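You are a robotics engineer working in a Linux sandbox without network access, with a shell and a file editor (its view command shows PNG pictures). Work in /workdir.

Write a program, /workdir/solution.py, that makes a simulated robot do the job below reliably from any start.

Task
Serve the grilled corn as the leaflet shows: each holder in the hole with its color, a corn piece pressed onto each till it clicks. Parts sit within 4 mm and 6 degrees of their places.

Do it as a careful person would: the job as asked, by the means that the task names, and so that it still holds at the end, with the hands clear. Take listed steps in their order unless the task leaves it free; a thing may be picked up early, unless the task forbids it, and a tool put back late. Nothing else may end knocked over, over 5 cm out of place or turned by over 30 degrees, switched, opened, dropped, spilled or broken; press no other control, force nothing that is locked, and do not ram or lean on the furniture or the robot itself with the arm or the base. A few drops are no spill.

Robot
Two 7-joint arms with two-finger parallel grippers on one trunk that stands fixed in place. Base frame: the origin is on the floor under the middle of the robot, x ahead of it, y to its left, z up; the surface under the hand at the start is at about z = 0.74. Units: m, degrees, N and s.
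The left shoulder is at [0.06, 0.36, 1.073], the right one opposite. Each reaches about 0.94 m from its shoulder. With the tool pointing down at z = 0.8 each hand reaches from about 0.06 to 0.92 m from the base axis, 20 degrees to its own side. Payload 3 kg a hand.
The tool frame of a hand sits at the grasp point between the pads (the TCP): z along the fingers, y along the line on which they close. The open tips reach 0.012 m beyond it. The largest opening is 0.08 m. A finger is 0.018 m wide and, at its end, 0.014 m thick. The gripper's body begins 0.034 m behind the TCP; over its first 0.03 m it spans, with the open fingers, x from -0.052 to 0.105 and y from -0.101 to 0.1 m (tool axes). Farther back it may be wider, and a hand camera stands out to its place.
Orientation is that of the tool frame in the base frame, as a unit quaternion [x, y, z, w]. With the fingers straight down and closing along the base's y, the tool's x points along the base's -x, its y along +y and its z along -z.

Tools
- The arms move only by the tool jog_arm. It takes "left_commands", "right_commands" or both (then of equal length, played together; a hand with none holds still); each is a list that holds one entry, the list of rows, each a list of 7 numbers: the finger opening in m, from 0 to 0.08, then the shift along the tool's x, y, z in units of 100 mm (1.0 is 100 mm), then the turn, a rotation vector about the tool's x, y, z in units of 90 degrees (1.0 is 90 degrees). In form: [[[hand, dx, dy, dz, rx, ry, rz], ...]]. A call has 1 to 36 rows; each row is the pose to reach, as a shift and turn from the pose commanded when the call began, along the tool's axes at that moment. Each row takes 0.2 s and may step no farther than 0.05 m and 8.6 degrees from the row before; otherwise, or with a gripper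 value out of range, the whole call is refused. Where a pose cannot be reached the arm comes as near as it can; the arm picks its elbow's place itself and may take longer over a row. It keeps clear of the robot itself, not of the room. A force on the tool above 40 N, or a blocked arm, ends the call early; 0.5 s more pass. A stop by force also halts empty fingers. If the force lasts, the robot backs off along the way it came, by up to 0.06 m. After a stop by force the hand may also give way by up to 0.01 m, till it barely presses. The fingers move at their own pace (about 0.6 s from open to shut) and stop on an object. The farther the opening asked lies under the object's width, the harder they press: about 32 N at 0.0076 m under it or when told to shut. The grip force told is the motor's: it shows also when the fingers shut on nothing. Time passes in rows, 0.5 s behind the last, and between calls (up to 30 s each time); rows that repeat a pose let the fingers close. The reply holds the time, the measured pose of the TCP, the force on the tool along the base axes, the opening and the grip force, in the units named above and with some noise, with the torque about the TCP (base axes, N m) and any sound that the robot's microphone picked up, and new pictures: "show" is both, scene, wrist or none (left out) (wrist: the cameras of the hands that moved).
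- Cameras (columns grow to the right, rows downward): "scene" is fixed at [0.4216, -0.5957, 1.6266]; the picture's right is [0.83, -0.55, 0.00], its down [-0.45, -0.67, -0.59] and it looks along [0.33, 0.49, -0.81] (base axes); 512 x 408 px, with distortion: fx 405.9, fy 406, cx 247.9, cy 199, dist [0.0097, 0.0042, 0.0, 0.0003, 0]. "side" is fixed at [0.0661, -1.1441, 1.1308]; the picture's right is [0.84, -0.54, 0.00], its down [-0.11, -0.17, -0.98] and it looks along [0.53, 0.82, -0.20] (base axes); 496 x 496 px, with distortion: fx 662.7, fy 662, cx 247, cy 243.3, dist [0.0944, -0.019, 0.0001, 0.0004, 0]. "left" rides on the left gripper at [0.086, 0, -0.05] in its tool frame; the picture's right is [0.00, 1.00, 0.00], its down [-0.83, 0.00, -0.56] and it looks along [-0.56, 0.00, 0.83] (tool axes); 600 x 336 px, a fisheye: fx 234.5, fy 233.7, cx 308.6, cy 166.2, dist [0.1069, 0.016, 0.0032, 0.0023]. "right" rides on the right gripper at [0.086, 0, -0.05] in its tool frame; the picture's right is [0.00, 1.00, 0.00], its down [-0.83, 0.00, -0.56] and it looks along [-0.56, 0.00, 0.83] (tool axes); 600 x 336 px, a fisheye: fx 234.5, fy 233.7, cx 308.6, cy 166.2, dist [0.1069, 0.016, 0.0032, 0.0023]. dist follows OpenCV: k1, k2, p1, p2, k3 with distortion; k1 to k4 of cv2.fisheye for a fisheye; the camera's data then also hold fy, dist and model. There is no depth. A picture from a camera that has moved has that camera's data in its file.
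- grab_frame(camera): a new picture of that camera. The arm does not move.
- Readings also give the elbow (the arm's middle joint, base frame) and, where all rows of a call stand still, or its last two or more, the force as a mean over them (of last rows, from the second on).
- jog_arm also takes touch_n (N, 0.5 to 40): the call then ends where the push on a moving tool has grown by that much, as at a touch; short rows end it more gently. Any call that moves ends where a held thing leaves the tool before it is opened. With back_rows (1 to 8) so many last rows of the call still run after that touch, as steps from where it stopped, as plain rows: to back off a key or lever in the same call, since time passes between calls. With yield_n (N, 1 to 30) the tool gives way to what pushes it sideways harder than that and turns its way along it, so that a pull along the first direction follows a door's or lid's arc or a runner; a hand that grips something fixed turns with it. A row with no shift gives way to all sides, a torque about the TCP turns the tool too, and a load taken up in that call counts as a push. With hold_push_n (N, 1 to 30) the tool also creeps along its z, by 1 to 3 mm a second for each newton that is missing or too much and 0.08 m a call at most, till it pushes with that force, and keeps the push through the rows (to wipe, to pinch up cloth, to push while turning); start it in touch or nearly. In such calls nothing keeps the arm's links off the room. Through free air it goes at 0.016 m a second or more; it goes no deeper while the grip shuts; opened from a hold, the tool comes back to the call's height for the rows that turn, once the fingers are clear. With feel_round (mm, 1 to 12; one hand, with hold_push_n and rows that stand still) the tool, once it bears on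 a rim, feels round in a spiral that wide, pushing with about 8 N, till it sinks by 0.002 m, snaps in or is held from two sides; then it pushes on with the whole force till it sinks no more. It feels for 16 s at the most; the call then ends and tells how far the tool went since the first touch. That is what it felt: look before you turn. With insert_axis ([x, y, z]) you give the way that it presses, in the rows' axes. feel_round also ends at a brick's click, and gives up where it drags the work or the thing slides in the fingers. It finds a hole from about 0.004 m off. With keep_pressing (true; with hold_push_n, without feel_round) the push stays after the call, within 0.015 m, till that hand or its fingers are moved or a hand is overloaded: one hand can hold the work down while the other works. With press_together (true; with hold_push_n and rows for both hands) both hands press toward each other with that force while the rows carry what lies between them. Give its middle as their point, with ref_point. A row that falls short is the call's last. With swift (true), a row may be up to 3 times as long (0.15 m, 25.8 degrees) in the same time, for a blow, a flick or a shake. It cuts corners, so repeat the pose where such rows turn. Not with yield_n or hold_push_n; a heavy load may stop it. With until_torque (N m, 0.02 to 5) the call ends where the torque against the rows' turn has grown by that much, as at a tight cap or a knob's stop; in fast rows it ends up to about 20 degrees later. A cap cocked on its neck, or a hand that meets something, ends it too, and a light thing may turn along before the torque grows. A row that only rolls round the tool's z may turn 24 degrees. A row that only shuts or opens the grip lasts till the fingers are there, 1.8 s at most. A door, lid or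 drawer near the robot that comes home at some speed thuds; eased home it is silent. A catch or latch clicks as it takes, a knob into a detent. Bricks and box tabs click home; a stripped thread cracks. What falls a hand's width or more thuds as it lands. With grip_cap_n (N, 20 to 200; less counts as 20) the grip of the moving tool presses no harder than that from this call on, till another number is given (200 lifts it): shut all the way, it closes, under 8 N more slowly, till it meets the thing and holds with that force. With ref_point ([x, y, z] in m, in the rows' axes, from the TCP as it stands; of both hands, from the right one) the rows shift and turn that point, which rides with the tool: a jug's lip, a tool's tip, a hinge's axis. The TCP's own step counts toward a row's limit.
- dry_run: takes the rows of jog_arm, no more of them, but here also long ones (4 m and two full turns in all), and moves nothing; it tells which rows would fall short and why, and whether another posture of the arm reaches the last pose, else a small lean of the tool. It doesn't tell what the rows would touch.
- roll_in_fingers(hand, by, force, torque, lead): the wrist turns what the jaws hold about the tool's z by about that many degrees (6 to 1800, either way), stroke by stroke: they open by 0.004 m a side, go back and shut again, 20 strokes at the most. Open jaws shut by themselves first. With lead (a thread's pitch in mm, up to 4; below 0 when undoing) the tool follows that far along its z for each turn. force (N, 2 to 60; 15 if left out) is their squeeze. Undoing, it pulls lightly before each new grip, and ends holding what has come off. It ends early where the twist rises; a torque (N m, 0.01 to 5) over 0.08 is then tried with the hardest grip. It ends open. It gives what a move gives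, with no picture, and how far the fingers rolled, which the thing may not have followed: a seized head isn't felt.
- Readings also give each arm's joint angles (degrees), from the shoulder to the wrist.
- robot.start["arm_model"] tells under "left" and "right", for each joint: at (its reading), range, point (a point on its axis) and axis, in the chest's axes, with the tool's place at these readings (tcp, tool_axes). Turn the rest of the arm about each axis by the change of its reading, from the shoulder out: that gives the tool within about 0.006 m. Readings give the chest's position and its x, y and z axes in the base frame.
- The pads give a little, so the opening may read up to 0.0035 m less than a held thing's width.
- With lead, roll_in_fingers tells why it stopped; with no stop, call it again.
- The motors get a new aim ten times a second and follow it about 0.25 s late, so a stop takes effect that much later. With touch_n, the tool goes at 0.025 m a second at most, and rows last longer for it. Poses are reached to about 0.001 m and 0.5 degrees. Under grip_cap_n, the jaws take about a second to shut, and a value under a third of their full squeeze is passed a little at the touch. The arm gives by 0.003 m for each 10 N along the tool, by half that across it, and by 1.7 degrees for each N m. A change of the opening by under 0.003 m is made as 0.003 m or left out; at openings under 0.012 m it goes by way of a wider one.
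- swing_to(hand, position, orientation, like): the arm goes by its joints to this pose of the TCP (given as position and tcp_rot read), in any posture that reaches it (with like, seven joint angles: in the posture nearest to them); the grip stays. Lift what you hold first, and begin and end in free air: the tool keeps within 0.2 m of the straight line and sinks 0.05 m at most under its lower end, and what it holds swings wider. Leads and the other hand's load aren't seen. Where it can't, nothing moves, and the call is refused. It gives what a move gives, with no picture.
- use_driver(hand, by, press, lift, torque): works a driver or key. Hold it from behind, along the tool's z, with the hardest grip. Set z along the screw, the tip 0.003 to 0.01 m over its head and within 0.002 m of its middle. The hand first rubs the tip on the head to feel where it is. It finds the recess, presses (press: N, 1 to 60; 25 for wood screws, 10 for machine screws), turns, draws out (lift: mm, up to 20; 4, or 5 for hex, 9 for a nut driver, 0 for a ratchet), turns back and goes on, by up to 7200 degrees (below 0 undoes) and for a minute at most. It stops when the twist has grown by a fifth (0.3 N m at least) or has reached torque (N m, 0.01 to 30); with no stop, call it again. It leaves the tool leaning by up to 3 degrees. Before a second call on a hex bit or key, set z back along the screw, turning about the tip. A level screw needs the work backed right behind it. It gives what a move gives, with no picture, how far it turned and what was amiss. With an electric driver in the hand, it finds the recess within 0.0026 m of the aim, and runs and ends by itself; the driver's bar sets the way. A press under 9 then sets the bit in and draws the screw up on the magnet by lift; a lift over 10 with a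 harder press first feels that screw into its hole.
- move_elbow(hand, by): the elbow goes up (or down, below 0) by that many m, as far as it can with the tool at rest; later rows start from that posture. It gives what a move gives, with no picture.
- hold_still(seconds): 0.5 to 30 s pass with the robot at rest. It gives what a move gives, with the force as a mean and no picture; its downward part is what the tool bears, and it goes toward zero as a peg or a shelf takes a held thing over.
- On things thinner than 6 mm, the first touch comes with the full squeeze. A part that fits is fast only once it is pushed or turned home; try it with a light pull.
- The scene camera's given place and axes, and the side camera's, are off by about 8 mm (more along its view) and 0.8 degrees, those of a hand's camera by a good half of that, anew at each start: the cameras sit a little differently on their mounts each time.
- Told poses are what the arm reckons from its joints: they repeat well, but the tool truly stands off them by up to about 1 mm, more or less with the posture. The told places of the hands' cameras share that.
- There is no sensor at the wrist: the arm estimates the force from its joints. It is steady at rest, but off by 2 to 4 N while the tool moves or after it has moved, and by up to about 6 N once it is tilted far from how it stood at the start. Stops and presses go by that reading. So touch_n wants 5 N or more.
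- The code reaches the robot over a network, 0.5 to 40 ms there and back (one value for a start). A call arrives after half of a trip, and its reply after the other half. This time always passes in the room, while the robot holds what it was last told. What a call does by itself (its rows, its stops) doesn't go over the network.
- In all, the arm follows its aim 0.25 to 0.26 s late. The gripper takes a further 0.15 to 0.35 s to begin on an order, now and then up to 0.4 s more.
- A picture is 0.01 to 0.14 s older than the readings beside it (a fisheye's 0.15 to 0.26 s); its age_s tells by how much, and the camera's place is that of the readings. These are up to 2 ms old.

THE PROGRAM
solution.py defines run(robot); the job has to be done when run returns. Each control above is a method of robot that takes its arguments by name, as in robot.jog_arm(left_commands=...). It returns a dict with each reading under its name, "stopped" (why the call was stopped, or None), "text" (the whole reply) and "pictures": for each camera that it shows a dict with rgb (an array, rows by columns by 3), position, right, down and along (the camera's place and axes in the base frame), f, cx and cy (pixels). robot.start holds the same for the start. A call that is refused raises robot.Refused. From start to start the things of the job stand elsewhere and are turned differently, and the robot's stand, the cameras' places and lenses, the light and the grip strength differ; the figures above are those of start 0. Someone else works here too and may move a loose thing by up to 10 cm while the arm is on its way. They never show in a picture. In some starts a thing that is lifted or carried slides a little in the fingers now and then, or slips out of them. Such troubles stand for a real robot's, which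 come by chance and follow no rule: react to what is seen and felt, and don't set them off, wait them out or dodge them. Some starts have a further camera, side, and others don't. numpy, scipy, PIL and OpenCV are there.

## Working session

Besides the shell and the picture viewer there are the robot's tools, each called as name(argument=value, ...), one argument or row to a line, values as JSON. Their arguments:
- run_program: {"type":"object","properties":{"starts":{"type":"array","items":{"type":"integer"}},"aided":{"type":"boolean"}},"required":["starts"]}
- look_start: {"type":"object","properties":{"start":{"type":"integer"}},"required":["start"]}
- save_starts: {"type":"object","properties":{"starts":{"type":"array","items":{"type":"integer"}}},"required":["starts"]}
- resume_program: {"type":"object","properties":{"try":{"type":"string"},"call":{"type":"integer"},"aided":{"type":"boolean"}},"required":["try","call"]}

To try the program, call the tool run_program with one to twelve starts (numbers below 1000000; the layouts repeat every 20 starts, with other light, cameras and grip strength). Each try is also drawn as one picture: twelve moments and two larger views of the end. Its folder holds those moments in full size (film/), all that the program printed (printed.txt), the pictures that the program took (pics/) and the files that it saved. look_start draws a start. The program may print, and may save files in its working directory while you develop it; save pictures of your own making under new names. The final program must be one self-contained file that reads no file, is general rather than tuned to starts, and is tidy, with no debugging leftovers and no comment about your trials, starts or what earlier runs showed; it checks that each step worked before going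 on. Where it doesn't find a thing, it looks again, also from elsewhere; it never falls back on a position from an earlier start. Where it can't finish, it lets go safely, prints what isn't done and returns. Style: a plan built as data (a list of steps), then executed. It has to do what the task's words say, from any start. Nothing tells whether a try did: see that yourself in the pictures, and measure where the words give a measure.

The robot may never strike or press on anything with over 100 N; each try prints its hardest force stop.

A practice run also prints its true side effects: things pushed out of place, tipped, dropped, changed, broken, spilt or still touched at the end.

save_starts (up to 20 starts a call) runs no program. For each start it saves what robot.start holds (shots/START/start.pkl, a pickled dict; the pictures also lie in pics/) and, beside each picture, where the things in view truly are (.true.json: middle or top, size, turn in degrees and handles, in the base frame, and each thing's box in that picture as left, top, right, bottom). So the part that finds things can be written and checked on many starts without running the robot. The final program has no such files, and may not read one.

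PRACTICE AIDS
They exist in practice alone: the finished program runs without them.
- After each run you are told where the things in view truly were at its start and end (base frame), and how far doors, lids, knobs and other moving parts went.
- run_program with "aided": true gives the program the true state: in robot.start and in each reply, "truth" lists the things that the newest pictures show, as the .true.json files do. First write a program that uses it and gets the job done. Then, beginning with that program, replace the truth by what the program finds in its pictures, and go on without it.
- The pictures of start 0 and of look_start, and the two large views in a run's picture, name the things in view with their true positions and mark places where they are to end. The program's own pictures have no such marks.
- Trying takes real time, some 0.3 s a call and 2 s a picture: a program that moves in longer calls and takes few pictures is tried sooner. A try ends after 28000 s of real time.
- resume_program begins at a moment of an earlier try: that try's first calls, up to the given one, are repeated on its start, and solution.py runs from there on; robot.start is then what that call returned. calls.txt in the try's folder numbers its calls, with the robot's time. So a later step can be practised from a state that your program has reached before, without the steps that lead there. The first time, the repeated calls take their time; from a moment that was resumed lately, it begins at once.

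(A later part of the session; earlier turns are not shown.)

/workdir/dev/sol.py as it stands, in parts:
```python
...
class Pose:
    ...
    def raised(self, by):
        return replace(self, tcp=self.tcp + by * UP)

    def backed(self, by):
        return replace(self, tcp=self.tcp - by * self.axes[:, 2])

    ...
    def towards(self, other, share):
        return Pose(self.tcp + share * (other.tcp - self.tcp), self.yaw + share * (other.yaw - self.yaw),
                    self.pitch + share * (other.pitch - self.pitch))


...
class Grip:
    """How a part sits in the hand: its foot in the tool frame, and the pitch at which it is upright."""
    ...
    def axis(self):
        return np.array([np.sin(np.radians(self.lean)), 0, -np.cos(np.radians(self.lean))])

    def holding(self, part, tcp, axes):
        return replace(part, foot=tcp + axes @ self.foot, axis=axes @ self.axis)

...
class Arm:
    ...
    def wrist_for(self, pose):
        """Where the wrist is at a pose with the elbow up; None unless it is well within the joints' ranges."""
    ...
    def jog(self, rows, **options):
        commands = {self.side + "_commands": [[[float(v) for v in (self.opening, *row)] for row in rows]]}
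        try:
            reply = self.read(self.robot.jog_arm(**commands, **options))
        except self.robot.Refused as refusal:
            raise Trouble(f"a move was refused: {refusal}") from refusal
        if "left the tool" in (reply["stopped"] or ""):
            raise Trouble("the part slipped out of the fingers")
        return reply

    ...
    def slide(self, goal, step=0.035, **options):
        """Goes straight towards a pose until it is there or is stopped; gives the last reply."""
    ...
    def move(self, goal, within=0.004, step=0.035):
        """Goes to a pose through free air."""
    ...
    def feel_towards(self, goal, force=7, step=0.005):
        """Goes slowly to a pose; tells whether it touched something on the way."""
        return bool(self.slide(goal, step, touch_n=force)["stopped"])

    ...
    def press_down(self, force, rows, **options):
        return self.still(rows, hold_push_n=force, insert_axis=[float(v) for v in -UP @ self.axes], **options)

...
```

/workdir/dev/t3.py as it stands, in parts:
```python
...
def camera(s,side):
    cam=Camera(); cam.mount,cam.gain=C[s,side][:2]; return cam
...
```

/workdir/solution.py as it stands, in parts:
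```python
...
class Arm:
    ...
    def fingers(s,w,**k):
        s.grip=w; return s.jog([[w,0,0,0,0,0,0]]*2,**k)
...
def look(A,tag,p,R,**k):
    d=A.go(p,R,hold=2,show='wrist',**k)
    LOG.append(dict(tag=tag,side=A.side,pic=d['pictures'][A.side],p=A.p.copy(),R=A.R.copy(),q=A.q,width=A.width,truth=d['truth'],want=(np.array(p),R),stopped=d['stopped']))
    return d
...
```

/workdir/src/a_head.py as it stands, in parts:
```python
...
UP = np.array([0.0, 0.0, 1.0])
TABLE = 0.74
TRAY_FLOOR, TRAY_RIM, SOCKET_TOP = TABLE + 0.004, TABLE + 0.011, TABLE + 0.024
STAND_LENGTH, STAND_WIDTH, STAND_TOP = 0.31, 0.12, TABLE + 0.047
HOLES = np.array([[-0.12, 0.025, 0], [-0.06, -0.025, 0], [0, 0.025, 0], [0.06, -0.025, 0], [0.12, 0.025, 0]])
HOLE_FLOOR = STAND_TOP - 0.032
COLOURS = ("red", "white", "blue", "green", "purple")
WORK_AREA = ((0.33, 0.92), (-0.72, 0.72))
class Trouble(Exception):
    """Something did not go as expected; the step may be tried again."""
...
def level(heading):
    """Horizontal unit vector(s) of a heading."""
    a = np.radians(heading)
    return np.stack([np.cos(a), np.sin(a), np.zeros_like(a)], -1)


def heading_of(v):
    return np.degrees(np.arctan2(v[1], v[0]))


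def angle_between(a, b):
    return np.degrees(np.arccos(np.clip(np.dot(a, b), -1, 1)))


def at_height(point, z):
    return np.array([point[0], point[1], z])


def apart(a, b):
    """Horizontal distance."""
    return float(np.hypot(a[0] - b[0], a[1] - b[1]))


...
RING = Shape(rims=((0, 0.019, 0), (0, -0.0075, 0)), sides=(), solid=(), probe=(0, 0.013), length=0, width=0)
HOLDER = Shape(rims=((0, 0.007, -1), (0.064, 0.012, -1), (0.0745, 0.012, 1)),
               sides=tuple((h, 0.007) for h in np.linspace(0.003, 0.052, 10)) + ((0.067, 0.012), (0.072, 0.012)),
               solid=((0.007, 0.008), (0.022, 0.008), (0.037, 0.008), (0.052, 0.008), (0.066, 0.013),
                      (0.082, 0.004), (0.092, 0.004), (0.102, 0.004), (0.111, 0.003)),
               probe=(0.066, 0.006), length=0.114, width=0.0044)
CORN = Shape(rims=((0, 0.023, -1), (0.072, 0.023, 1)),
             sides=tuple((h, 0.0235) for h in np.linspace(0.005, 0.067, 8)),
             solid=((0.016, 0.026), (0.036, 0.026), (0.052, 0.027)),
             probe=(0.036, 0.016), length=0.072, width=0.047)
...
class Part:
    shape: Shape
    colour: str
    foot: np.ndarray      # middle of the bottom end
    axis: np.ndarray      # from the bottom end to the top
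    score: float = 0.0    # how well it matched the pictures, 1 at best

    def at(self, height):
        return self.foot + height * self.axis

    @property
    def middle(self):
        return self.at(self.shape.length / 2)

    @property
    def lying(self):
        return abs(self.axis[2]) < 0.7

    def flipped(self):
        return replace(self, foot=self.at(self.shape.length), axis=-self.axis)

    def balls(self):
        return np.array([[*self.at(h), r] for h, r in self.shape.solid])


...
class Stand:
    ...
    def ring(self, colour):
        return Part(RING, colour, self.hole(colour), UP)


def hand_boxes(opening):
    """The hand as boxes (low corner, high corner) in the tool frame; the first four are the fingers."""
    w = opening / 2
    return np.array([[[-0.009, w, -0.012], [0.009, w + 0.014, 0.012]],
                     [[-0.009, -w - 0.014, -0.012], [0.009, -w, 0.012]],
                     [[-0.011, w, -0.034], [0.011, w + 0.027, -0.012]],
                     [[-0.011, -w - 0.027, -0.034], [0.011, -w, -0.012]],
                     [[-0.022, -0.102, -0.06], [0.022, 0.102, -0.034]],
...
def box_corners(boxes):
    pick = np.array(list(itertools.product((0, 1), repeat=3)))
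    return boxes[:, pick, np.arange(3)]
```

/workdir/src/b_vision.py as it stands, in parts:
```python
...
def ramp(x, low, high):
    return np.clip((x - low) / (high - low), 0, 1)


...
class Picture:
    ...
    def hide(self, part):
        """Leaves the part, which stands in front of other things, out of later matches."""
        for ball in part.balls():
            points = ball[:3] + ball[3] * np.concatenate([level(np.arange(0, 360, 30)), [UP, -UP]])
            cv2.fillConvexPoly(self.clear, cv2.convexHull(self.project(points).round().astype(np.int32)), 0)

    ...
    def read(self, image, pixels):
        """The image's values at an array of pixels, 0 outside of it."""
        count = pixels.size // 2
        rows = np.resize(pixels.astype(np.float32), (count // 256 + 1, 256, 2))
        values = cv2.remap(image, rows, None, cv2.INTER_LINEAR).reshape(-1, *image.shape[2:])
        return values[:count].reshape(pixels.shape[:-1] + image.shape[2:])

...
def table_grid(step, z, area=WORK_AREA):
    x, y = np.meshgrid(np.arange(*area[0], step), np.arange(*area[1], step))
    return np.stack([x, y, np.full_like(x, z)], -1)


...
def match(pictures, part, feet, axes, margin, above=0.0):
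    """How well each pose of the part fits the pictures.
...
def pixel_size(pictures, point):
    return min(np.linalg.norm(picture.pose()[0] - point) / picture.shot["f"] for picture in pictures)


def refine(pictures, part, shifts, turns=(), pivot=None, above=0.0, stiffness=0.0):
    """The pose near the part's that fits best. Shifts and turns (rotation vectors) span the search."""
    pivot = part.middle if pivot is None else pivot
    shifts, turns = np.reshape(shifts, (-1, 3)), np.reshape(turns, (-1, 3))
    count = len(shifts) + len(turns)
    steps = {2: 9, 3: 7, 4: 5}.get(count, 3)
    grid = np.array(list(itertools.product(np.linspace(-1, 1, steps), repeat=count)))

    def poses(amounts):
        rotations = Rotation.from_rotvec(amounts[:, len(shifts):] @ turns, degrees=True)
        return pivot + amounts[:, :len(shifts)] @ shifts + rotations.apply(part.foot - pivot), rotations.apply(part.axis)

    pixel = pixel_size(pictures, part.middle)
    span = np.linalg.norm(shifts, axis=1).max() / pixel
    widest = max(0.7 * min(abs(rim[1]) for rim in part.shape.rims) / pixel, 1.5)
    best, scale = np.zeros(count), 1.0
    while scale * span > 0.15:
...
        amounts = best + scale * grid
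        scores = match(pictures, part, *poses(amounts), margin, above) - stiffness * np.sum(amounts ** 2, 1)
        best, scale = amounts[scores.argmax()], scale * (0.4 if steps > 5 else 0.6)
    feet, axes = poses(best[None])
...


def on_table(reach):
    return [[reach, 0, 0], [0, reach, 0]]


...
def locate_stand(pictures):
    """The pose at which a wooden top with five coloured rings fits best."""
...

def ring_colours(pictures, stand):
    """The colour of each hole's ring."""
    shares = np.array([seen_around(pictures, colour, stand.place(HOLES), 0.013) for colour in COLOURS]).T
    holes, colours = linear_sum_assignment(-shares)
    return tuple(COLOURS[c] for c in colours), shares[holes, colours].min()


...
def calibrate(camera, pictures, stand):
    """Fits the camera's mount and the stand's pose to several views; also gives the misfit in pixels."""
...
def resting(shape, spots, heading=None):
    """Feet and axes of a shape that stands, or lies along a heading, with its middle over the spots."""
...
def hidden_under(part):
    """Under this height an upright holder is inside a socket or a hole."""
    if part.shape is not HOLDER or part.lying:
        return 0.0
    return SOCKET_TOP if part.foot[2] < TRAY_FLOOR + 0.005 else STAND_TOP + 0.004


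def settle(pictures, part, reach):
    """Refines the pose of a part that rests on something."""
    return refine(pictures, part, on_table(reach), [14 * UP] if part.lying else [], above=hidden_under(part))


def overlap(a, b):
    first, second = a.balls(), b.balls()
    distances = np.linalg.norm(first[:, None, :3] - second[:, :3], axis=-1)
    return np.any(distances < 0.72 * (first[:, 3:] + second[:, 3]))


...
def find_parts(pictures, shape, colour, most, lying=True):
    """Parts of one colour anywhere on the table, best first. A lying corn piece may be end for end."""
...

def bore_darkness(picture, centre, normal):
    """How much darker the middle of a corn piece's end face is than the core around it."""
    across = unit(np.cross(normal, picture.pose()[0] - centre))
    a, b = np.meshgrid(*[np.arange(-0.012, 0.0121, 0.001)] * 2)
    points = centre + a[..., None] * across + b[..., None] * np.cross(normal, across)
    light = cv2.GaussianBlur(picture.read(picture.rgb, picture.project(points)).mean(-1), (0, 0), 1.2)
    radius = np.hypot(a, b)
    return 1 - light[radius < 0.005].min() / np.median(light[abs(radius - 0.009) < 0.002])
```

```bash
cd /workdir/src; python3 - <<'E'
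s=open('a_head.py').read()
s=s.replace('''    score: float = 0.0    # how well it matched the pictures, 1 at best
''','''    score: float = 0.0    # how well it matched the pictures, 1 at best
    end_known: bool = False    # for lying corn: whether it was seen which end has the bore
''')
s=s.replace('''        return Part(RING, colour, self.hole(colour), UP)
''','''        return Part(RING, colour, self.hole(colour), UP)

    def seat(self, shape, hole, colour):
        """A holder in the hole of one colour, or a corn piece on that holder."""
        return Part(shape, colour, self.hole(hole) + UP * (HEAD_TOP * (shape is CORN) - HOLE_DEPTH), UP)

    def balls(self):
        x, y = np.meshgrid(np.linspace(-1, 1, 17) * (STAND_LENGTH / 2 - 0.007), np.linspace(-1, 1, 7) * (STAND_WIDTH / 2 - 0.007))
        return np.insert(self.place(np.stack([x.ravel(), y.ravel(), np.full(x.size, -0.011)], -1)), 3, 0.012, axis=1)
''')
s=s.replace("HOLE_FLOOR = STAND_TOP - 0.032\n","HOLE_DEPTH = 0.032\nHEAD_TOP = 0.0745    # of a holder's head, over its bottom end\n").replace("(0.0745, 0.012, 1)","(HEAD_TOP, 0.012, 1)")
open('a_head.py','w').write(s)

s=open('b_vision.py').read()
old=s[s.index('def refine('):s.index('def on_table(')]
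new='''def search(score, count, span, widest):
    """Coarse-to-fine search over `count` amounts from -1 to 1, where 1 is `span` pixels."""
    steps = {2: 9, 3: 7}.get(count, 5)
    grid = np.array(list(itertools.product(np.linspace(-1, 1, steps), repeat=count)))
    best, scale = np.zeros(count), 1.0
    while scale * span > 0.15:
        margin = 0 if scale * span < 2.5 else np.clip(scale * span / 3, 1.5, widest)
        amounts = best + scale * grid
        best, scale = amounts[score(amounts, margin).argmax()], scale * (0.4 if steps > 5 else 0.55)
    return best


def refine(pictures, part, shifts, turns=(), pivot=None, above=0.0, stiffness=0.0):
    """The pose near the part's that fits best. Shifts and turns (rotation vectors) span the search."""
    pivot = part.middle if pivot is None else pivot
    shifts, turns = np.reshape(shifts, (-1, 3)), np.reshape(turns, (-1, 3))
    pixel = pixel_size(pictures, part.middle)
    widest = max(0.7 * min(abs(rim[1]) for rim in part.shape.rims) / pixel, 1.5)

    def poses(amounts):
        rotations = Rotation.from_rotvec(amounts[:, len(shifts):] @ turns, degrees=True)
        return pivot + amounts[:, :len(shifts)] @ shifts + rotations.apply(part.foot - pivot), rotations.apply(part.axis)

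    def score(amounts, margin):
        return match(pictures, part, *poses(amounts), margin, above) - stiffness * np.sum(amounts ** 2, 1)

    best = search(score, len(shifts) + len(turns), np.linalg.norm(shifts, axis=1).max() / pixel, widest)
    feet, axes = poses(best[None])
    return replace(part, foot=feet[0], axis=axes[0], score=match(pictures, part, feet, axes, min(widest, 3.0), above)[0])


'''
s=s.replace(old,new)
s=s.replace('''def ring_colours(''','''def refine_stand(pictures, stand, parts):
    """The stand's pose near the given one at which the parts that go with it fit best."""
    def score(amounts, margin):
        rotations = Rotation.from_rotvec(amounts[:, 2:] * 6 * UP, degrees=True)
        centres, axes = stand.centre + amounts[:, :2] @ on_table(0.012), np.tile(UP, (len(amounts), 1))
        return sum(match(pictures, part, centres + rotations.apply(part.foot - stand.centre), axes, margin, hidden_under(part))
                   for part in parts)

    best = search(score, 3, 0.012 / pixel_size(pictures, stand.centre), 3.0)
    return replace(stand, centre=stand.centre + best[:2] @ on_table(0.012), yaw=stand.yaw + 6 * best[2])


def ring_colours(''')
s=s.replace("    return [[reach, 0, 0], [0, reach, 0]]","    return reach * np.eye(3)[:2]")
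s=s.replace('''def bore_darkness(''','''def in_hand(picture, part):
    """The pose of a held part, which may have slid or turned between the pads."""
    across, closing = np.cross(picture.axes[:, 1], part.axis), picture.axes[:, 1]
    return refine([picture], part, [0.006 * across, 0.002 * closing, 0.008 * part.axis], [6 * closing],
                  pivot=picture.tcp, stiffness=0.01)


def bore_darkness(''')
open('b_vision.py','w').write(s)
E
cat > d_plan.py <<'E'
# ---------------------------------------------------------------- choosing grips and routes

def spike_grip(lean):
    """On a holder's spike, with the finger tips just clear of the head."""
    a = np.radians(abs(lean))
    return Grip.at(HEAD_TOP + 0.0015 + 0.012 * np.cos(a) + 0.009 * np.sin(a), lean)


# Small leans lengthen the reach; large ones turn a part between lying and standing.
GRIPS = {HOLDER: [spike_grip(lean) for lean in (0, -8, -14, -20, -42, 50)],
         CORN: [Grip.at(0.052, lean) for lean in (0, -8, -14, -20)]
         + [Grip.at(0.052, lean, 0.004) for lean in (-41, 65)]
         + [Grip.at(0.036, lean, 0.002) for lean in (-90, 90)] + [Grip.at(0.02, 139, 0.004)]}
OPEN_TO_PICK = {HOLDER: 0.03, CORN: 0.08}
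OPEN_TO_LEAVE = {HOLDER: 0.025, CORN: 0.066}
LOOK_BACK = {HOLDER: 0.07, CORN: 0.085}    # how far the hand stands back for its look before a pick


@dataclass(eq=False)
class Transfer:
    """One pick and place: to a hole of the stand or, with no hole, to a spot on the table."""
    arm: Arm
    grip: Grip
    part: Part
    pick: Pose
    goal: Part
    hole: str


class Planner:
    """Finds hand poses that are in reach and clear of the things on the table."""

    def __init__(self, balls, clutter, far):
        self.balls, self.clutter, self.far = balls, clutter, far
        self.known = {}

    @staticmethod
    def gap(pose, boxes, balls):
        local = (balls[:, :3] - pose.tcp) @ pose.axes
        outside = np.maximum(np.maximum(boxes[:, None, 0] - local, local - boxes[:, None, 1]), 0)
        return np.min(np.linalg.norm(outside, axis=-1) - balls[:, 3], initial=1.0)

    def room_behind(self, points):
        """Behind the work stands the leaflet, leaning back."""
        return np.min(self.far + 0.36 * (points[..., 2] - TABLE) - points[..., 0])

    def clearance(self, pose, opening):
        boxes = hand_boxes(opening)
        corners = pose.tcp + box_corners(boxes) @ pose.axes.T
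        if corners[:4, :, 2].min() < TABLE + 0.001 or corners[4:, :, 2].min() < TRAY_RIM + 0.002:
            return 0.0
        return min(self.gap(pose, boxes, self.balls), self.room_behind(corners) + 0.01)

    def in_reach(self, arm, pose):
        wrist = arm.wrist_for(pose)
        return (wrist is not None and wrist[2] > TABLE + 0.14 and self.room_behind(wrist) > 0.07
                and np.min(np.linalg.norm(self.balls[:, :3] - wrist, axis=1) - self.balls[:, 3], initial=1.0) > 0.13)

    def allows(self, arm, pose):
        return self.clearance(pose, arm.opening) > 0.01 and self.in_reach(arm, pose)

    def best_pose(self, arm, part, grip, picking):
        """The (cost, pose) at which to pick up or to put down the part, or None."""
        key = (arm, part, grip, picking)
        if key not in self.known:
            self.known[key] = self.seek_pose(*key)
        return self.known[key]

    def seek_pose(self, arm, part, grip, picking):
        azimuth = arm.azimuth(part.middle)
        opening = (OPEN_TO_PICK if picking else OPEN_TO_LEAVE)[part.shape]
        options = []
        for turned in range(-180, 181, 180) if part.lying else range(-195, 196, 15):
            pose = grip.pose(part, azimuth + turned)
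            if not -43 < pose.pitch < 68:
                continue
            way = [pose, pose.backed(LOOK_BACK[part.shape]) if picking else pose.raised(0.06), pose.raised(0.12)]
            clearance = min(self.clearance(p, opening) for p in way[:2])
            if clearance > 0.003:
                brushes = self.gap(pose, hand_boxes(opening), self.clutter) < 0
                cost = abs(pose.yaw - azimuth) / 90 + abs(pose.pitch) / 12 + 12 * ramp(clearance, 0.014, 0) ** 2 + 3 * brushes
                options.append((cost, way))
        for cost, way in sorted(options, key=lambda option: option[0]):
            if all(self.in_reach(arm, pose) for pose in way):
                return cost, way[0]
        return None

    def transfer(self, arms, part, goal, hole=None):
        """The cheapest single pick and place that takes the part to the goal, or None."""
        best = (np.inf, None)
        for arm, grip in itertools.product(arms, GRIPS[part.shape]):
            if hole and part.shape is CORN and abs(grip.lean) > 25:
                continue
            if sum(abs(grip.pose(p, 0).pitch) for p in (part, goal) if not p.lying) / 12 >= best[0]:
                continue
            pick = self.best_pose(arm, part, grip, True)
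            place = pick and self.best_pose(arm, goal, grip, False)
            if place and pick[0] + place[0] < best[0]:
                best = (pick[0] + place[0], Transfer(arm, grip, part, pick[1], goal, hole))
        return best[1]

    def first_leg(self, arms, part, goal, hole, upright_stops, lying_stops):
        """The first transfer of a short route to the goal. Stops are (pose of the part, hole or None)."""
        direct = self.transfer(arms, part, goal, hole)
        if direct:
            return direct
        for stop, stop_hole in upright_stops:
            leg = self.transfer(arms, part, stop, stop_hole)
            if leg and self.transfer(arms, stop, goal, hole):
                return leg
        for stop, stop_hole in lying_stops:
            leg = self.transfer(arms, part, stop, stop_hole)
            if leg and any(self.transfer(arms, stop, *onward) for onward in upright_stops or [(goal, hole)]):
                return leg
        return None


E
cat > e_job.py <<'E'
# ---------------------------------------------------------------- the job

# Hand positions (x, y towards the arm's own side, z) and pitches for looking over the table.
SURVEYS = [[((0.47, 0.42, 1.03), 0), ((0.73, 0.33, 1.03), 0), ((0.57, 0.08, 1.05), 0)],
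           [((0.68, 0.46, 1.02), 0), ((0.66, 0.14, 1.03), 10), ((0.45, 0.22, 1.03), 15)],
           [((0.50, 0.58, 1.05), 10), ((0.76, 0.22, 1.02), 0), ((0.48, 0.02, 1.05), 10)]]
PARKED = (0.38, 0.46, 1.08)
# Yaw, pitch, height and the distance short of the stand's middle for calibrating a camera.
CALIBRATION_VIEWS = [(-65, 0, 0.97, 0.04), (-10, -18, 0.98, 0.10), (0, 0, 0.92, 0.02), (10, 18, 0.98, -0.03), (65, 0, 0.97, 0.04)]
TRIES_PER_PART = 7


class Job:
    def __init__(self, robot):
        self.arms = [Arm(robot, "left"), Arm(robot, "right")]
        self.stand = None
        self.loose = []                                  # parts that are not yet at their places
        self.done = {HOLDER: set(), CORN: set()}         # colours of the holes that have theirs
        self.load = None                                 # the transfer whose part is in a hand
        self.grid = table_grid(0.01, TABLE)
        self.bare = np.zeros(self.grid.shape[:2])        # where bare table was seen
        self.flat = np.zeros(self.grid.shape[:2])        # where table, wood or corn was seen
        self.surveys = itertools.cycle(SURVEYS[1:] + SURVEYS[:1])

    # -- what is on the table

    def seat(self, shape, hole):
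        return self.stand.seat(shape, hole, hole if shape is HOLDER else "corn")

    def seated(self):
        return [self.seat(shape, hole) for shape, holes in self.done.items() for hole in holes]

    def planner(self, without=None):
        parts = [part for part in self.loose + self.seated() if part is not without]
        balls = np.concatenate([self.stand.balls(), *(part.balls() for part in parts)])
        clutter = self.grid[::2, ::2][cv2.blur(self.flat, (5, 5))[::2, ::2] < 0.65]
        clutter = np.insert(clutter + 0.022 * UP, 3, 0.013, axis=1)
        far = max(self.stand.balls()[:, 0].max() + 0.01, *(part.middle[0] + 0.035 for part in self.loose), self.far_seen)
        return Planner(balls, clutter, far)

    def free_spots(self, part, goal):
        """Bare places on the table, the handiest first."""
        bare = cv2.erode(self.bare, cv2.getStructuringElement(cv2.MORPH_ELLIPSE, (11, 11)), borderValue=0) > 0.6
        spots, planner = self.grid[::3, ::3][bare[::3, ::3]], self.planner(part)
        room = np.min(np.linalg.norm(spots[:, None, :2] - planner.balls[:, :2], axis=-1) - planner.balls[:, 3], axis=1)
        spots = spots[(room > 0.06) & (spots[:, 0] < planner.far - 0.06) & (spots[:, 0] > 0.42)]
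        chosen = []
        for spot in sorted(spots, key=lambda s: apart(s, part.middle) + apart(s, goal.middle)):
            if all(apart(spot, other) > 0.05 for other in chosen):
                chosen.append(spot)
        return chosen[:16]

    # -- moving about

    def travel(self, arm, goal):
        """Up, across and down to a pose, over everything near the way, with the other arm parked."""
        for other in self.arms:
            if other is not arm:
                self.park(other)
        self.fly(arm, goal)

    def fly(self, arm, goal):
        start, height = arm.pose, 0.0
        steps = [start.towards(goal, share) for share in np.linspace(0, 1, 12)]
        if self.stand is None:
            height = max(start.tcp[2], goal.tcp[2])
        elif apart(start.tcp, goal.tcp) > 0.012 or np.hypot(goal.yaw - start.yaw, goal.pitch - start.pitch) > 8:
            balls = self.planner().balls
            for pose in steps:
                near = balls[np.linalg.norm(balls[:, :2] - pose.tcp[:2], axis=1) < 0.17]
                hang = -(box_corners(hand_boxes(0.08)) @ pose.axes[2]).min()
                if self.holds(arm):
                    held = self.load.grip.holding(self.load.part, np.zeros(3), pose.axes).balls()
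                    hang = max(hang, np.max(held[:, 3] - held[:, 2]))
                height = max(height, np.max(near[:, 2] + near[:, 3], initial=SOCKET_TOP + 0.01) + hang + 0.018)
        if start.tcp[2] < height - 0.004:
            arm.move(start.at_height(height))
        if goal.tcp[2] < height - 0.004:
            arm.move(goal.at_height(height))
        arm.move(goal)

    def holds(self, arm):
        return self.load is not None and self.load.arm is arm

    def park(self, arm):
        place = Pose(np.array(PARKED) * [1, -arm.sense, 1], 0.0)
        if np.linalg.norm(arm.tcp - place.tcp) > 0.02:
            arm.move(arm.pose.at_height(max(arm.tcp[2], 0.97)), within=0.02) if arm.tcp[2] < 0.95 else None
            self.fly(arm, place)

    def look_from(self, arm, pose):
        """A picture from the pose, or from the nearest one towards the shoulder that is allowed."""
        if self.stand is not None:
            planner, inwards = self.planner(), -level(arm.azimuth(pose.tcp))
            poses = (replace(pose, tcp=pose.tcp + inwards * back + UP * up)
                     for up in (0, 0.05) for back in np.arange(0, 0.25, 0.02))
            pose = next((p for p in poses if planner.allows(arm, p)), None)
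            if pose is None:
                raise Trouble("no place to look from")
        self.travel(arm, pose)
        return arm.look()

    # -- looking

    def survey(self, arm, views):
        pictures = [self.look_from(arm, Pose(np.array(place) * [1, -arm.sense, 1], 0.0, pitch)) for place, pitch in views]
        if self.holds(arm):
            for picture in pictures:
                picture.hide(self.load.grip.holding(self.load.part, picture.tcp, picture.axes))
        return pictures

    def set_up_camera(self, arm):
        """Finds the stand, calibrates the arm's camera on it, and gives the pictures of the arm's side."""
        pictures = []
        for views in SURVEYS:
            pictures = self.survey(arm, views)
            score, stand = locate_stand(pictures)
            if score < 0.7:
                continue
            self.stand = stand = replace(stand, colours=ring_colours(pictures, stand))
            outwards = arm.azimuth(stand.centre) / 2
            close = [self.look_from(arm, Pose(at_height(stand.centre - short * level(outwards + yaw), z), outwards + yaw, pitch))
                     for yaw, pitch, z, short in CALIBRATION_VIEWS]
            self.stand, misfit = calibrate(arm.camera, close, stand)
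            note("cal", arm, misfit, self.stand)
            if misfit < 1.0:
                self.stand.colours = ring_colours(close, self.stand)
                return pictures
            arm.camera.mount = np.zeros(6)
        raise Trouble("the stand was not found")

    def chart_table(self, pictures):
        for picture in pictures:
            table, shown = picture.seen("table", self.grid)
            others = np.maximum(picture.seen("wood", self.grid)[0], picture.seen("corn", self.grid)[0])
            self.bare = np.maximum(self.bare, table * shown)
            self.flat = np.maximum(self.flat, np.maximum(table, others) * shown)

    def find_holders(self, pictures):
        """Looks for every holder: on its tray, in a hole of the stand or, failing these, lying about."""
        for colour in COLOURS:
            if colour in self.done[HOLDER] or (self.load and self.load.part.colour == colour):
                continue
            empty = [hole for hole in COLOURS if hole not in self.done[HOLDER]]
            found = (find_parts(pictures, HOLDER, colour, 1, lying=False)
                     + [settle(pictures, self.stand.seat(HOLDER, hole, colour), 0.003) for hole in empty])
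            if max(part.score for part in found) < 0.65:
                found += find_parts(pictures, HOLDER, colour, 1)
            best = max(found, key=lambda part: part.score)
            self.loose = [part for part in self.loose if part.colour != colour]
            if best.score > 0.6 and apart(best.foot, self.stand.hole(colour)) < 0.008:
                self.done[HOLDER].add(colour)
            elif best.score > 0.55:
                self.loose.append(best)

    def find_corn(self, pictures):
        for picture, hole in itertools.product(pictures, self.done[CORN]):
            picture.hide(self.seat(CORN, hole))
        wanted = len(COLOURS) - len(self.done[CORN]) - bool(self.load and self.load.part.shape is CORN)
        self.loose = [part for part in self.loose if part.shape is not CORN] + find_parts(pictures, CORN, "corn", wanted)

    def take_stock(self):
        pictures = [picture for arm in self.arms for picture in self.set_up_camera(arm)]
        self.chart_table(pictures)
        self.find_holders(pictures)
        self.find_corn(pictures)
        self.far_seen = max([0, *(part.middle[0] + 0.035 for part in self.loose)])
        note("stock", self)

    def look_again(self, shape, around):
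        """Surveys the table anew, from other places: with the arm on that side, or with both."""
        arms = [self.load.arm] if self.load else self.arms if around is None else [self.arms[int(around[1] < 0)]]
        views = next(self.surveys)
        pictures = [picture for arm in arms for picture in self.survey(arm, views)]
        pictures.append(self.look_from(arms[-1], Pose(at_height(self.stand.centre - 0.05 * level(0), 1.02), 0.0)))
        score, stand = locate_stand(pictures)
        if score > 0.6:
            self.stand = replace(self.stand, centre=at_height(stand.centre, self.stand.centre[2]), yaw=stand.yaw)
            bare = [self.stand.ring(hole) for hole in COLOURS if hole not in self.done[HOLDER]]
            self.stand = refine_stand(pictures, self.stand, bare + self.seated())
        if not self.load:
            (self.find_holders if shape is HOLDER else self.find_corn)(pictures)
        note("again", self)

    def tell_ends(self, part):
        """Looks at the ends of a lying corn piece; gives the piece with its bore at its foot."""
        views, darkness = [], {}
        for arm, end in itertools.product(self.arms, (1, -1)):
            yaw = arm.azimuth(part.middle)
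            yaw += (heading_of(end * part.axis) - yaw + 180) % 360 - 180
            for z, yaw in itertools.product((0.87, 0.93), (yaw, yaw - 360, yaw + 360)):
                pose = Pose(at_height(part.middle - end * 0.085 * part.axis, z), yaw)
                if self.planner().allows(arm, pose):
                    views.append((apart(arm.shoulder, part.middle) + abs(yaw - arm.azimuth(part.middle)) / 2000, arm, end, pose))
                    break
        for _, arm, end, pose in sorted(views, key=lambda view: view[0]):
            if end not in darkness and not any(abs(d - 0.3) > 0.15 for d in darkness.values()):
                self.travel(arm, pose)
                picture = arm.look()
                part = self.sight(picture, part)
                darkness[end] = bore_darkness(picture, part.middle - end * part.axis * CORN.length / 2, -end * part.axis)
                note("ends", end, darkness[end], picture, part)
        if not darkness:
            raise Trouble("the ends of the lying corn piece cannot be seen")
        bore_first = darkness.get(1, 0.3) > darkness.get(-1, 0.3)
        return self.update(part, replace(part if bore_first else part.flipped(), end_known=True))

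    def update(self, old, new):
        self.loose = [new if part is old else part for part in self.loose]
        return new

    def sight(self, picture, part):
        """Where a close picture shows the part now; it may have been moved."""
        seen = settle([picture], part, 0.012)
        note("sight", picture, part, seen)
        if seen.score < 0.55:
            others = [p for p in self.loose + self.seated() if p is not part]
            found = [p for p in find_parts([picture], part.shape, part.colour, 5 if part.shape is CORN else 1, part.shape is CORN)
                     if apart(p.middle, part.middle) < 0.13 and p.score > 0.6 and not any(overlap(p, other) for other in others)]
            if not found:
                raise Trouble(f"the {part.colour} part is no longer where it was")
            seen = min(found, key=lambda p: apart(p.middle, part.middle))
        if seen.shape is CORN and not seen.lying and seen.axis[2] > 0:
            darkness = bore_darkness(picture, seen.at(CORN.length), UP)
            note("top", darkness)
            if darkness > 0.4:
                seen = seen.flipped()
        return self.update(part, seen)

    # -- picking and placing

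    def choose(self, shape, hole):
        """The next transfer towards filling the hole."""
        goal = self.seat(shape, hole)
        parts = [part for part in self.loose if part.colour == goal.colour]
        if not parts:
            raise Trouble(f"no {goal.colour} part is in sight")
        for part in sorted(parts, key=lambda p: (p.lying or p.axis[2] < 0, apart(p.middle, goal.middle))):
            if part.lying and shape is CORN and not part.end_known:
                part = self.tell_ends(part)
            spots = self.free_spots(part, goal)
            if shape is CORN:
                upright = [(Part(shape, part.colour, spot, UP), None) for spot in spots]
            else:
                taken = [p.foot for p in self.loose + self.seated()]
                upright = [(self.stand.seat(shape, other, part.colour), other) for other in COLOURS
                           if other != hole and all(apart(foot, self.stand.hole(other)) > 0.02 for foot in taken)]
            lying = [(Part(shape, part.colour, *resting(shape, spot, heading), end_known=True), None)
                     for spot in spots[:6] for heading in range(0, 360, 45)] if part.axis[2] < 0.7 else []
            leg = self.planner(part).first_leg(self.arms, part, goal, hole, upright, lying)
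            if leg:
                return leg
        raise Trouble(f"no way was found to the {hole} hole")

    def pick(self, transfer):
        """Takes the part if it is where the transfer expects it; if it is not, notes its new place."""
        arm, part, shape = transfer.arm, transfer.part, transfer.part.shape
        arm.fingers(OPEN_TO_PICK[shape])
        self.travel(arm, transfer.pick.backed(LOOK_BACK[shape]))
        seen = self.sight(arm.look(), part)
        if apart(seen.middle, part.middle) > 0.006 or angle_between(seen.axis, part.axis) > 10:
            return
        pose = transfer.grip.pose(seen, transfer.pick.yaw)
        arm.move(pose.backed(0.05 if shape is CORN else 0.045), within=0.001)
        touched = arm.feel_towards(pose) and np.linalg.norm(arm.tcp - pose.tcp) > 0.003
        there = None if touched else settle([arm.look()], seen, 0.006)
        note("there", arm, seen, there)
        if touched or there.score < 0.4 or apart(there.middle, seen.middle) > 0.004:
            arm.move(pose.backed(LOOK_BACK[shape]))
            self.sight(arm.look(), seen)
            return
        arm.fingers(0.0)
        if abs(arm.width - shape.width) > (0.003 if shape is HOLDER else 0.005):
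            raise Trouble(f"the fingers closed to {arm.width:.4f} m on the {part.colour} part")
        self.loose.remove(seen)
        self.load = replace(transfer, part=seen)
        arm.move(arm.pose.raised(0.04))

    def deliver(self):
        """Brings the held part over its goal, measures both, and sets it in, on or down."""
        load, arm, shape = self.load, self.load.arm, self.load.part.shape
        goal = self.stand.seat(shape, load.hole, load.part.colour) if load.hole else load.goal
        option = self.planner().best_pose(arm, goal, load.grip, False)
        if option is None:
            raise Trouble("the place is out of reach with this grip")
        self.travel(arm, option[1].raised(0.085 if load.hole else 0.04))
        picture = arm.look()
        self.check_load()
        held = in_hand(picture, load.grip.holding(load.part, arm.tcp, arm.axes))
        note("held", picture, load, held)
        if held.score > 0.4:
            load.grip = Grip.of(held, arm.tcp, arm.axes)
        if load.hole:
            picture.hide(held)
            mark = self.stand.ring(load.hole) if shape is HOLDER else self.seat(HOLDER, load.hole)
            seen = refine([picture], mark, on_table(0.008), above=hidden_under(mark))
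            note("mark", picture, mark, seen)
            if seen.score < 0.4 or apart(seen.foot, mark.foot) > 0.007:
                raise Trouble("the stand is not where it was")
            goal = replace(goal, foot=at_height(seen.foot, goal.foot[2]))
        pose = load.grip.pose(goal, option[1].yaw)
        (self.set_down if not load.hole else self.insert_holder if shape is HOLDER else self.press_corn)(arm, pose)
        arm.fingers(OPEN_TO_LEAVE[shape])
        self.load = None
        if load.hole and (shape is CORN or load.hole == goal.colour):
            self.done[shape].add(load.hole)
        else:
            self.loose.append(goal)
        arm.move(pose.raised(0.075))

    def check_load(self):
        if self.load.arm.width < self.load.part.shape.width * 0.5:
            raise Trouble("the part slipped out of the fingers")

    def insert_holder(self, arm, seated):
        arm.move(seated.raised(HOLE_DEPTH + 0.008), within=0.0005)
        arm.feel_towards(seated.raised(-0.008))
        note("insert", arm, seated)
        if arm.tcp[2] > seated.tcp[2] + 0.012:
            arm.press_down(8, 3, feel_round=5)
            note("feel", arm, seated)
        self.check_load()
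        if arm.tcp[2] > seated.tcp[2] + 0.012:
            raise Trouble("the holder did not go into the hole")

    def press_corn(self, arm, seated):
        arm.move(seated.raised(HOLDER.length - HEAD_TOP + 0.01), within=0.001)
        heard = arm.slide(seated.raised(-0.01), 0.005, touch_n=7)["text"]
        note("touch", arm, seated)
        if arm.tcp[2] > seated.tcp[2] + 0.02:
            raise Trouble("the corn piece missed the spike")
        for force in (22, 30):
            if "snap" not in heard:
                heard = arm.press_down(force, 9)["text"]
                note("press", arm, seated, heard)
        self.check_load()
        if "snap" not in heard:
            raise Trouble("the corn piece did not click")

    def set_down(self, arm, resting_pose):
        arm.move(resting_pose.raised(0.015))
        touched = arm.feel_towards(resting_pose.raised(-0.012), force=6, step=0.002)
        note("setdown", arm, resting_pose, touched)
        self.check_load()
        if not touched or arm.tcp[2] > resting_pose.tcp[2] + 0.012:
            raise Trouble("the part did not come to rest on the table")

    def back_off(self):
        """After trouble: empty hands open, and all hands rise clear."""
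        if self.load and self.load.arm.width < self.load.part.shape.width * 0.5:
            self.load = None
        for arm in self.arms:
            if not self.holds(arm):
                arm.fingers(max(arm.opening, min(arm.width + 0.025, 0.08)))
            if arm.tcp[2] < 0.95:
                arm.slide(arm.pose.at_height(0.97), 0.02)

    def fill(self, shape, hole):
        """Brings a holder, or a corn piece, to one hole."""
        if shape is CORN and hole not in self.done[HOLDER]:
            return
        troubles, around, lost = 0, None, False
        for _ in range(4 * TRIES_PER_PART):
            if hole in self.done[shape] or troubles == TRIES_PER_PART:
                break
            try:
                if lost:
                    self.look_again(shape, around)
                    lost, around = False, None
                elif self.load:
                    self.deliver()
                else:
                    transfer = self.choose(shape, hole)
                    note("transfer", transfer)
                    around = transfer.part.middle
                    self.pick(transfer)
            except Trouble as trouble:
                print(f"{hole} hole: {trouble}")
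                troubles, lost = troubles + 1, True
                self.back_off()

    def finish(self):
        for arm in self.arms:
            self.park(arm)

    far_seen = 0.0


def note(*args):
    pass


def run(robot):
    job = Job(robot)
    job.take_stock()
    plan = []
    for shape in (HOLDER, CORN):
        middle = np.mean([part.middle for part in job.loose if part.shape is shape] or [job.stand.centre], axis=0)
        shoulder = job.arms[int(middle[1] < 0)].shoulder
        plan += [(job.fill, shape, hole) for hole in sorted(COLOURS, key=lambda c: -apart(job.stand.hole(c), shoulder))]
    plan.append((job.finish,))
    for step, *arguments in plan:
        step(*arguments)
    print("done:", {("holders" if s is HOLDER else "corn"): len(h) for s, h in job.done.items()})
E
python3 - <<'E'
s=open('/workdir/src/b_vision.py').read()
s=s.replace("    return tuple(COLOURS[c] for c in colours), shares[holes, colours].min()","    return tuple(COLOURS[c] for c in colours)").replace("    holes, colours = linear_sum_assignment(-shares)\n    return tuple(COLOURS[c] for c in colours)","    return tuple(COLOURS[i] for i in linear_sum_assignment(-shares)[1])")
open('/workdir/src/b_vision.py','w').write(s)
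E
cat > /workdir/dev/trace.py <<'E'


# ---------------------------------------------------------------- development trace (not part of the final program)
import pickle as _pk, time as _time, traceback as _tb
np.set_printoptions(suppress=True, precision=1, linewidth=200)
_LOG = open('trace.txt', 'w'); _PICS = []; _S = dict(truth=[], t=0, n=0)
def _w(*a): print('%5.0f #%d' % (_S['t'], _S['n']), *a, file=_LOG, flush=True)
def _true(part):
    key = 'piece' if part.shape is CORN else 'stand' if part.shape is RING else part.colour + ' corn'
    T = [t for t in _S['truth'] if key in t['name']]
    if not T: return None
    if part.shape is RING:
        H = Stand(at_height(T[0]['centre'], STAND_TOP), T[0]['yaw']).place(HOLES); h = min(H, key=lambda h: apart(h, part.foot)); return 'err %s' % ((part.foot - h) * 1000)
    t = min(T, key=lambda t: np.linalg.norm(part.middle - t['centre']))
    return 'err %s tilt %s/%.0f' % ((part.middle - t['centre']) * 1000, t.get('tilt'), angle_between(part.axis, UP))
def _p(p): return None if p is None else '%s@%s%s sc %.2f %s' % (p.colour, p.middle * 1000, ' L%.0f' % heading_of(p.axis) if p.lying else ' INV' if p.axis[2] < 0 else '', p.score, _true(p) or '')
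def note(tag, *a):
    if tag == 'cal': _w(tag, a[0].side, 'misfit %.2f' % a[1], a[0].camera.mount[:3] * 1000, a[2].centre * 1000, '%.1f' % a[2].yaw, a[2].colours == COLOURS)
    elif tag in ('stock', 'again'): _w(tag, a[0].stand.centre * 1000, '%.1f' % a[0].stand.yaw, *['\n            ' + _p(p) for p in a[0].loose])
    elif tag == 'transfer': t = a[0]; _w('TRANSFER', t.arm.side, t.part.colour, 'lean', t.grip.lean, 'pick yaw %.0f pitch %.0f' % (t.pick.yaw, t.pick.pitch), '->', t.hole, t.goal.middle * 1000, 'lying' if t.goal.lying else '')
    elif tag in ('sight', 'mark'): _w(' ', tag, _p(a[2]), 'shift', (a[2].middle - a[1].middle) * 1000)
    elif tag == 'there': _w(' ', tag, _p(a[2]), a[2] and (a[2].middle - a[1].middle) * 1000)
    elif tag == 'held':
        g = Grip.of(a[2], a[0].tcp, a[0].axes); _w(' ', tag, _p(a[2]), 'dfoot', (np.array(g.foot) - a[1].grip.foot) * 1000, 'dlean %.1f' % (g.lean - a[1].grip.lean), 'w', a[0].opening, 'yaw %.0f' % a[1].arm.pose.yaw)
    elif tag in ('insert', 'feel', 'touch', 'press', 'setdown'): _w(' ', tag, (a[0].tcp - a[1].tcp) * 1000, _S['F'], [l for l in a[2].split('\n') if 'heard' in l] if tag == 'press' else a[2:])
    elif tag == 'ends': _w(' ', tag, a[0], '%.2f' % a[1])
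    else: _w(' ', tag, *['%.2f' % x if isinstance(x, (float, np.floating)) else x for x in a])
    for x in a:
        if isinstance(x, Picture):
            for r in _PICS[::-1]:
                if r['shot'] is x.shot: r['notes'].append((tag, [(p.shape is CORN, p.shape is RING, p.colour, p.foot, p.axis, p.score) for p in a if isinstance(p, Part)])); break
_read = Arm.read
def _r(self, reply):
    _S['t'] = reply['time']; _S['F'] = reply[self.side + '_wrist_force']
    if reply.get('truth') is not None: _S['truth'] = reply['truth']
    return _read(self, reply)
Arm.read = _r
_jog = Arm.jog
def _j(self, rows, **k):
    _S['n'] += 1
    try: reply = _jog(self, rows, **k)
    except Trouble as e: _w('   !!', e, self.tcp * 1000); raise
    heard = [l for l in reply['text'].split('\n') if 'heard' in l and 'snap' not in l]
    if heard or (reply['stopped'] and 'touch_n' not in k and 'feel_round' not in k): _w('   !!', heard, reply['stopped'], self.tcp * 1000)
    return reply
Arm.jog = _j
_look = Arm.look
def _l(self):
    p = _look(self); shot = p.shot
    _PICS.append(dict(shot=shot, side=self.side, cam=self.camera, p=p.tcp, R=p.axes, width=p.opening, truth=_S['truth'], n=_S['n'], notes=[])); return p
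Arm.look = _l
_print = print
def print(*a, **k):
    if 'file' in k: return _print(*a, **k)
    _w('PRINT', *a); _print(*a, **k)
_run = run
def run(robot):
    t0 = _time.process_time()
    try: _run(robot)
    except Exception: _w(_tb.format_exc()); raise
    finally:
        _w('cpu %.0f' % (_time.process_time() - t0))
        for r in _PICS:
            c = r.pop('cam'); r['mount'], r['gain'] = c.mount, c.gain
            r['shot'] = dict(r['shot'], rgb=None)
        _pk.dump(_PICS, open('log.pkl', 'wb'))
E
cat > /workdir/dev/build.sh <<'E'
#!/bin/bash
cd /workdir; cat src/*.py dev/trace.py > solution.py; python3 -m py_compile solution.py && wc -l solution.py
E
chmod +x /workdir/dev/build.sh; /workdir/dev/build.sh
```

```text
1273 solution.py
```

run_program(
  starts=[16],
  aided=true,
)

```text
start 16: the program ran to its end; ended at 1603 s after 925 calls; force stops 1, the hardest at 40 N; side effects: holder red is still touched; picture: runs/009_start16/film.png
truly, at the start (base frame, m): corn stand middle [0.599, -0.009, 0.763], turned -2.0 degrees; red corn holder middle [0.594, 0.329, 0.801], turned -76.0 degrees; white corn holder middle [0.739, 0.24, 0.801], turned -76.0 degrees; blue corn holder middle [0.622, 0.212, 0.801], turned -76.0 degrees; green corn holder middle [0.711, 0.357, 0.801], turned -76.0 degrees; purple corn holder middle [0.666, 0.285, 0.801], turned -76.0 degrees; grilled corn piece middle [0.717, -0.276, 0.78], turned 82.0 degrees; grilled corn piece middle [0.698, -0.407, 0.78], turned 82.0 degrees; grilled corn piece middle [0.642, -0.332, 0.78], turned 82.0 degrees; grilled corn piece middle [0.587, -0.257, 0.78], turned 82.0 degrees; grilled corn piece middle [0.548, -0.387, 0.768], turned -70.0 degrees; brown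 prep tray middle [0.642, -0.332, 0.745], turned -98.0 degrees; black prep tray middle [0.666, 0.285, 0.752], turned -76.0 degrees; napkin middle [0.626, -0.634, 0.757], its own corners [[0.604, -0.635, 0.74], [0.559, -0.707, 0.741], [0.653, -0.636, 0.741], [0.661, -0.51, 0.743]], 23% lying open; corn leaflet middle [0.913, -0.02, 0.873], turned -90.0 degrees
truly, at the end (base frame, m): corn stand middle [0.599, -0.009, 0.763], turned -2.0 degrees; red corn holder middle [0.377, 0.46, 1.049], turned -63.0 degrees; white corn holder middle [0.538, -0.031, 0.812], turned -106.0 degrees; blue corn holder middle [0.622, 0.212, 0.801], turned -76.0 degrees; green corn holder middle [0.711, 0.357, 0.801], turned -76.0 degrees; purple corn holder middle [0.72, 0.011, 0.812], turned -107.0 degrees; grilled corn piece middle [0.717, -0.276, 0.78], turned 82.0 degrees; grilled corn piece middle [0.698, -0.407, 0.78], turned 82.0 degrees; grilled corn piece middle [0.642, -0.332, 0.78], turned 82.0 degrees; grilled corn piece middle [0.587, -0.257, 0.78], turned 82.0 degrees; grilled corn piece middle [0.548, -0.387, 0.768], turned -70.0 degrees; napkin middle [0.626, -0.634, 0.757], its own corners [[0.604, -0.635, 0.74], [0.559, -0.707, 0.741], [0.653, -0.636, 0.741], [0.661, -0.51, 0.743]], 23% lying open; brown prep tray middle [0.642, -0.332, 0.745], turned -98.0 degrees
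red hole: the holder did not go into the hole
red hole: the holder did not go into the hole
red hole: the holder did not go into the hole
red hole: the holder did not go into the hole
red hole: the holder did not go into the hole
red hole: the holder did not go into the hole
red hole: the holder did not go into the hole
purple hole: the holder did not go into the hole
purple hole: the holder did not go into the hole
purple hole: the holder did not go into the hole
purple hole: the holder did not go into the hole
purple hole: the holder did not go into the hole
purple hole: the holder did not go into the hole
purple hole: the holder did not go into the hole
white hole: the holder did not go into the hole
white hole: the holder did not go into the hole
white hole: the holder did not go into the hole
white hole: the holder did not go into the hole
white hole: the holder did not go into the hole
white hole: the holder did not go into the hole
white hole: the holder did not go into the hole
done: {'holders': 2, 'corn': 0}
```

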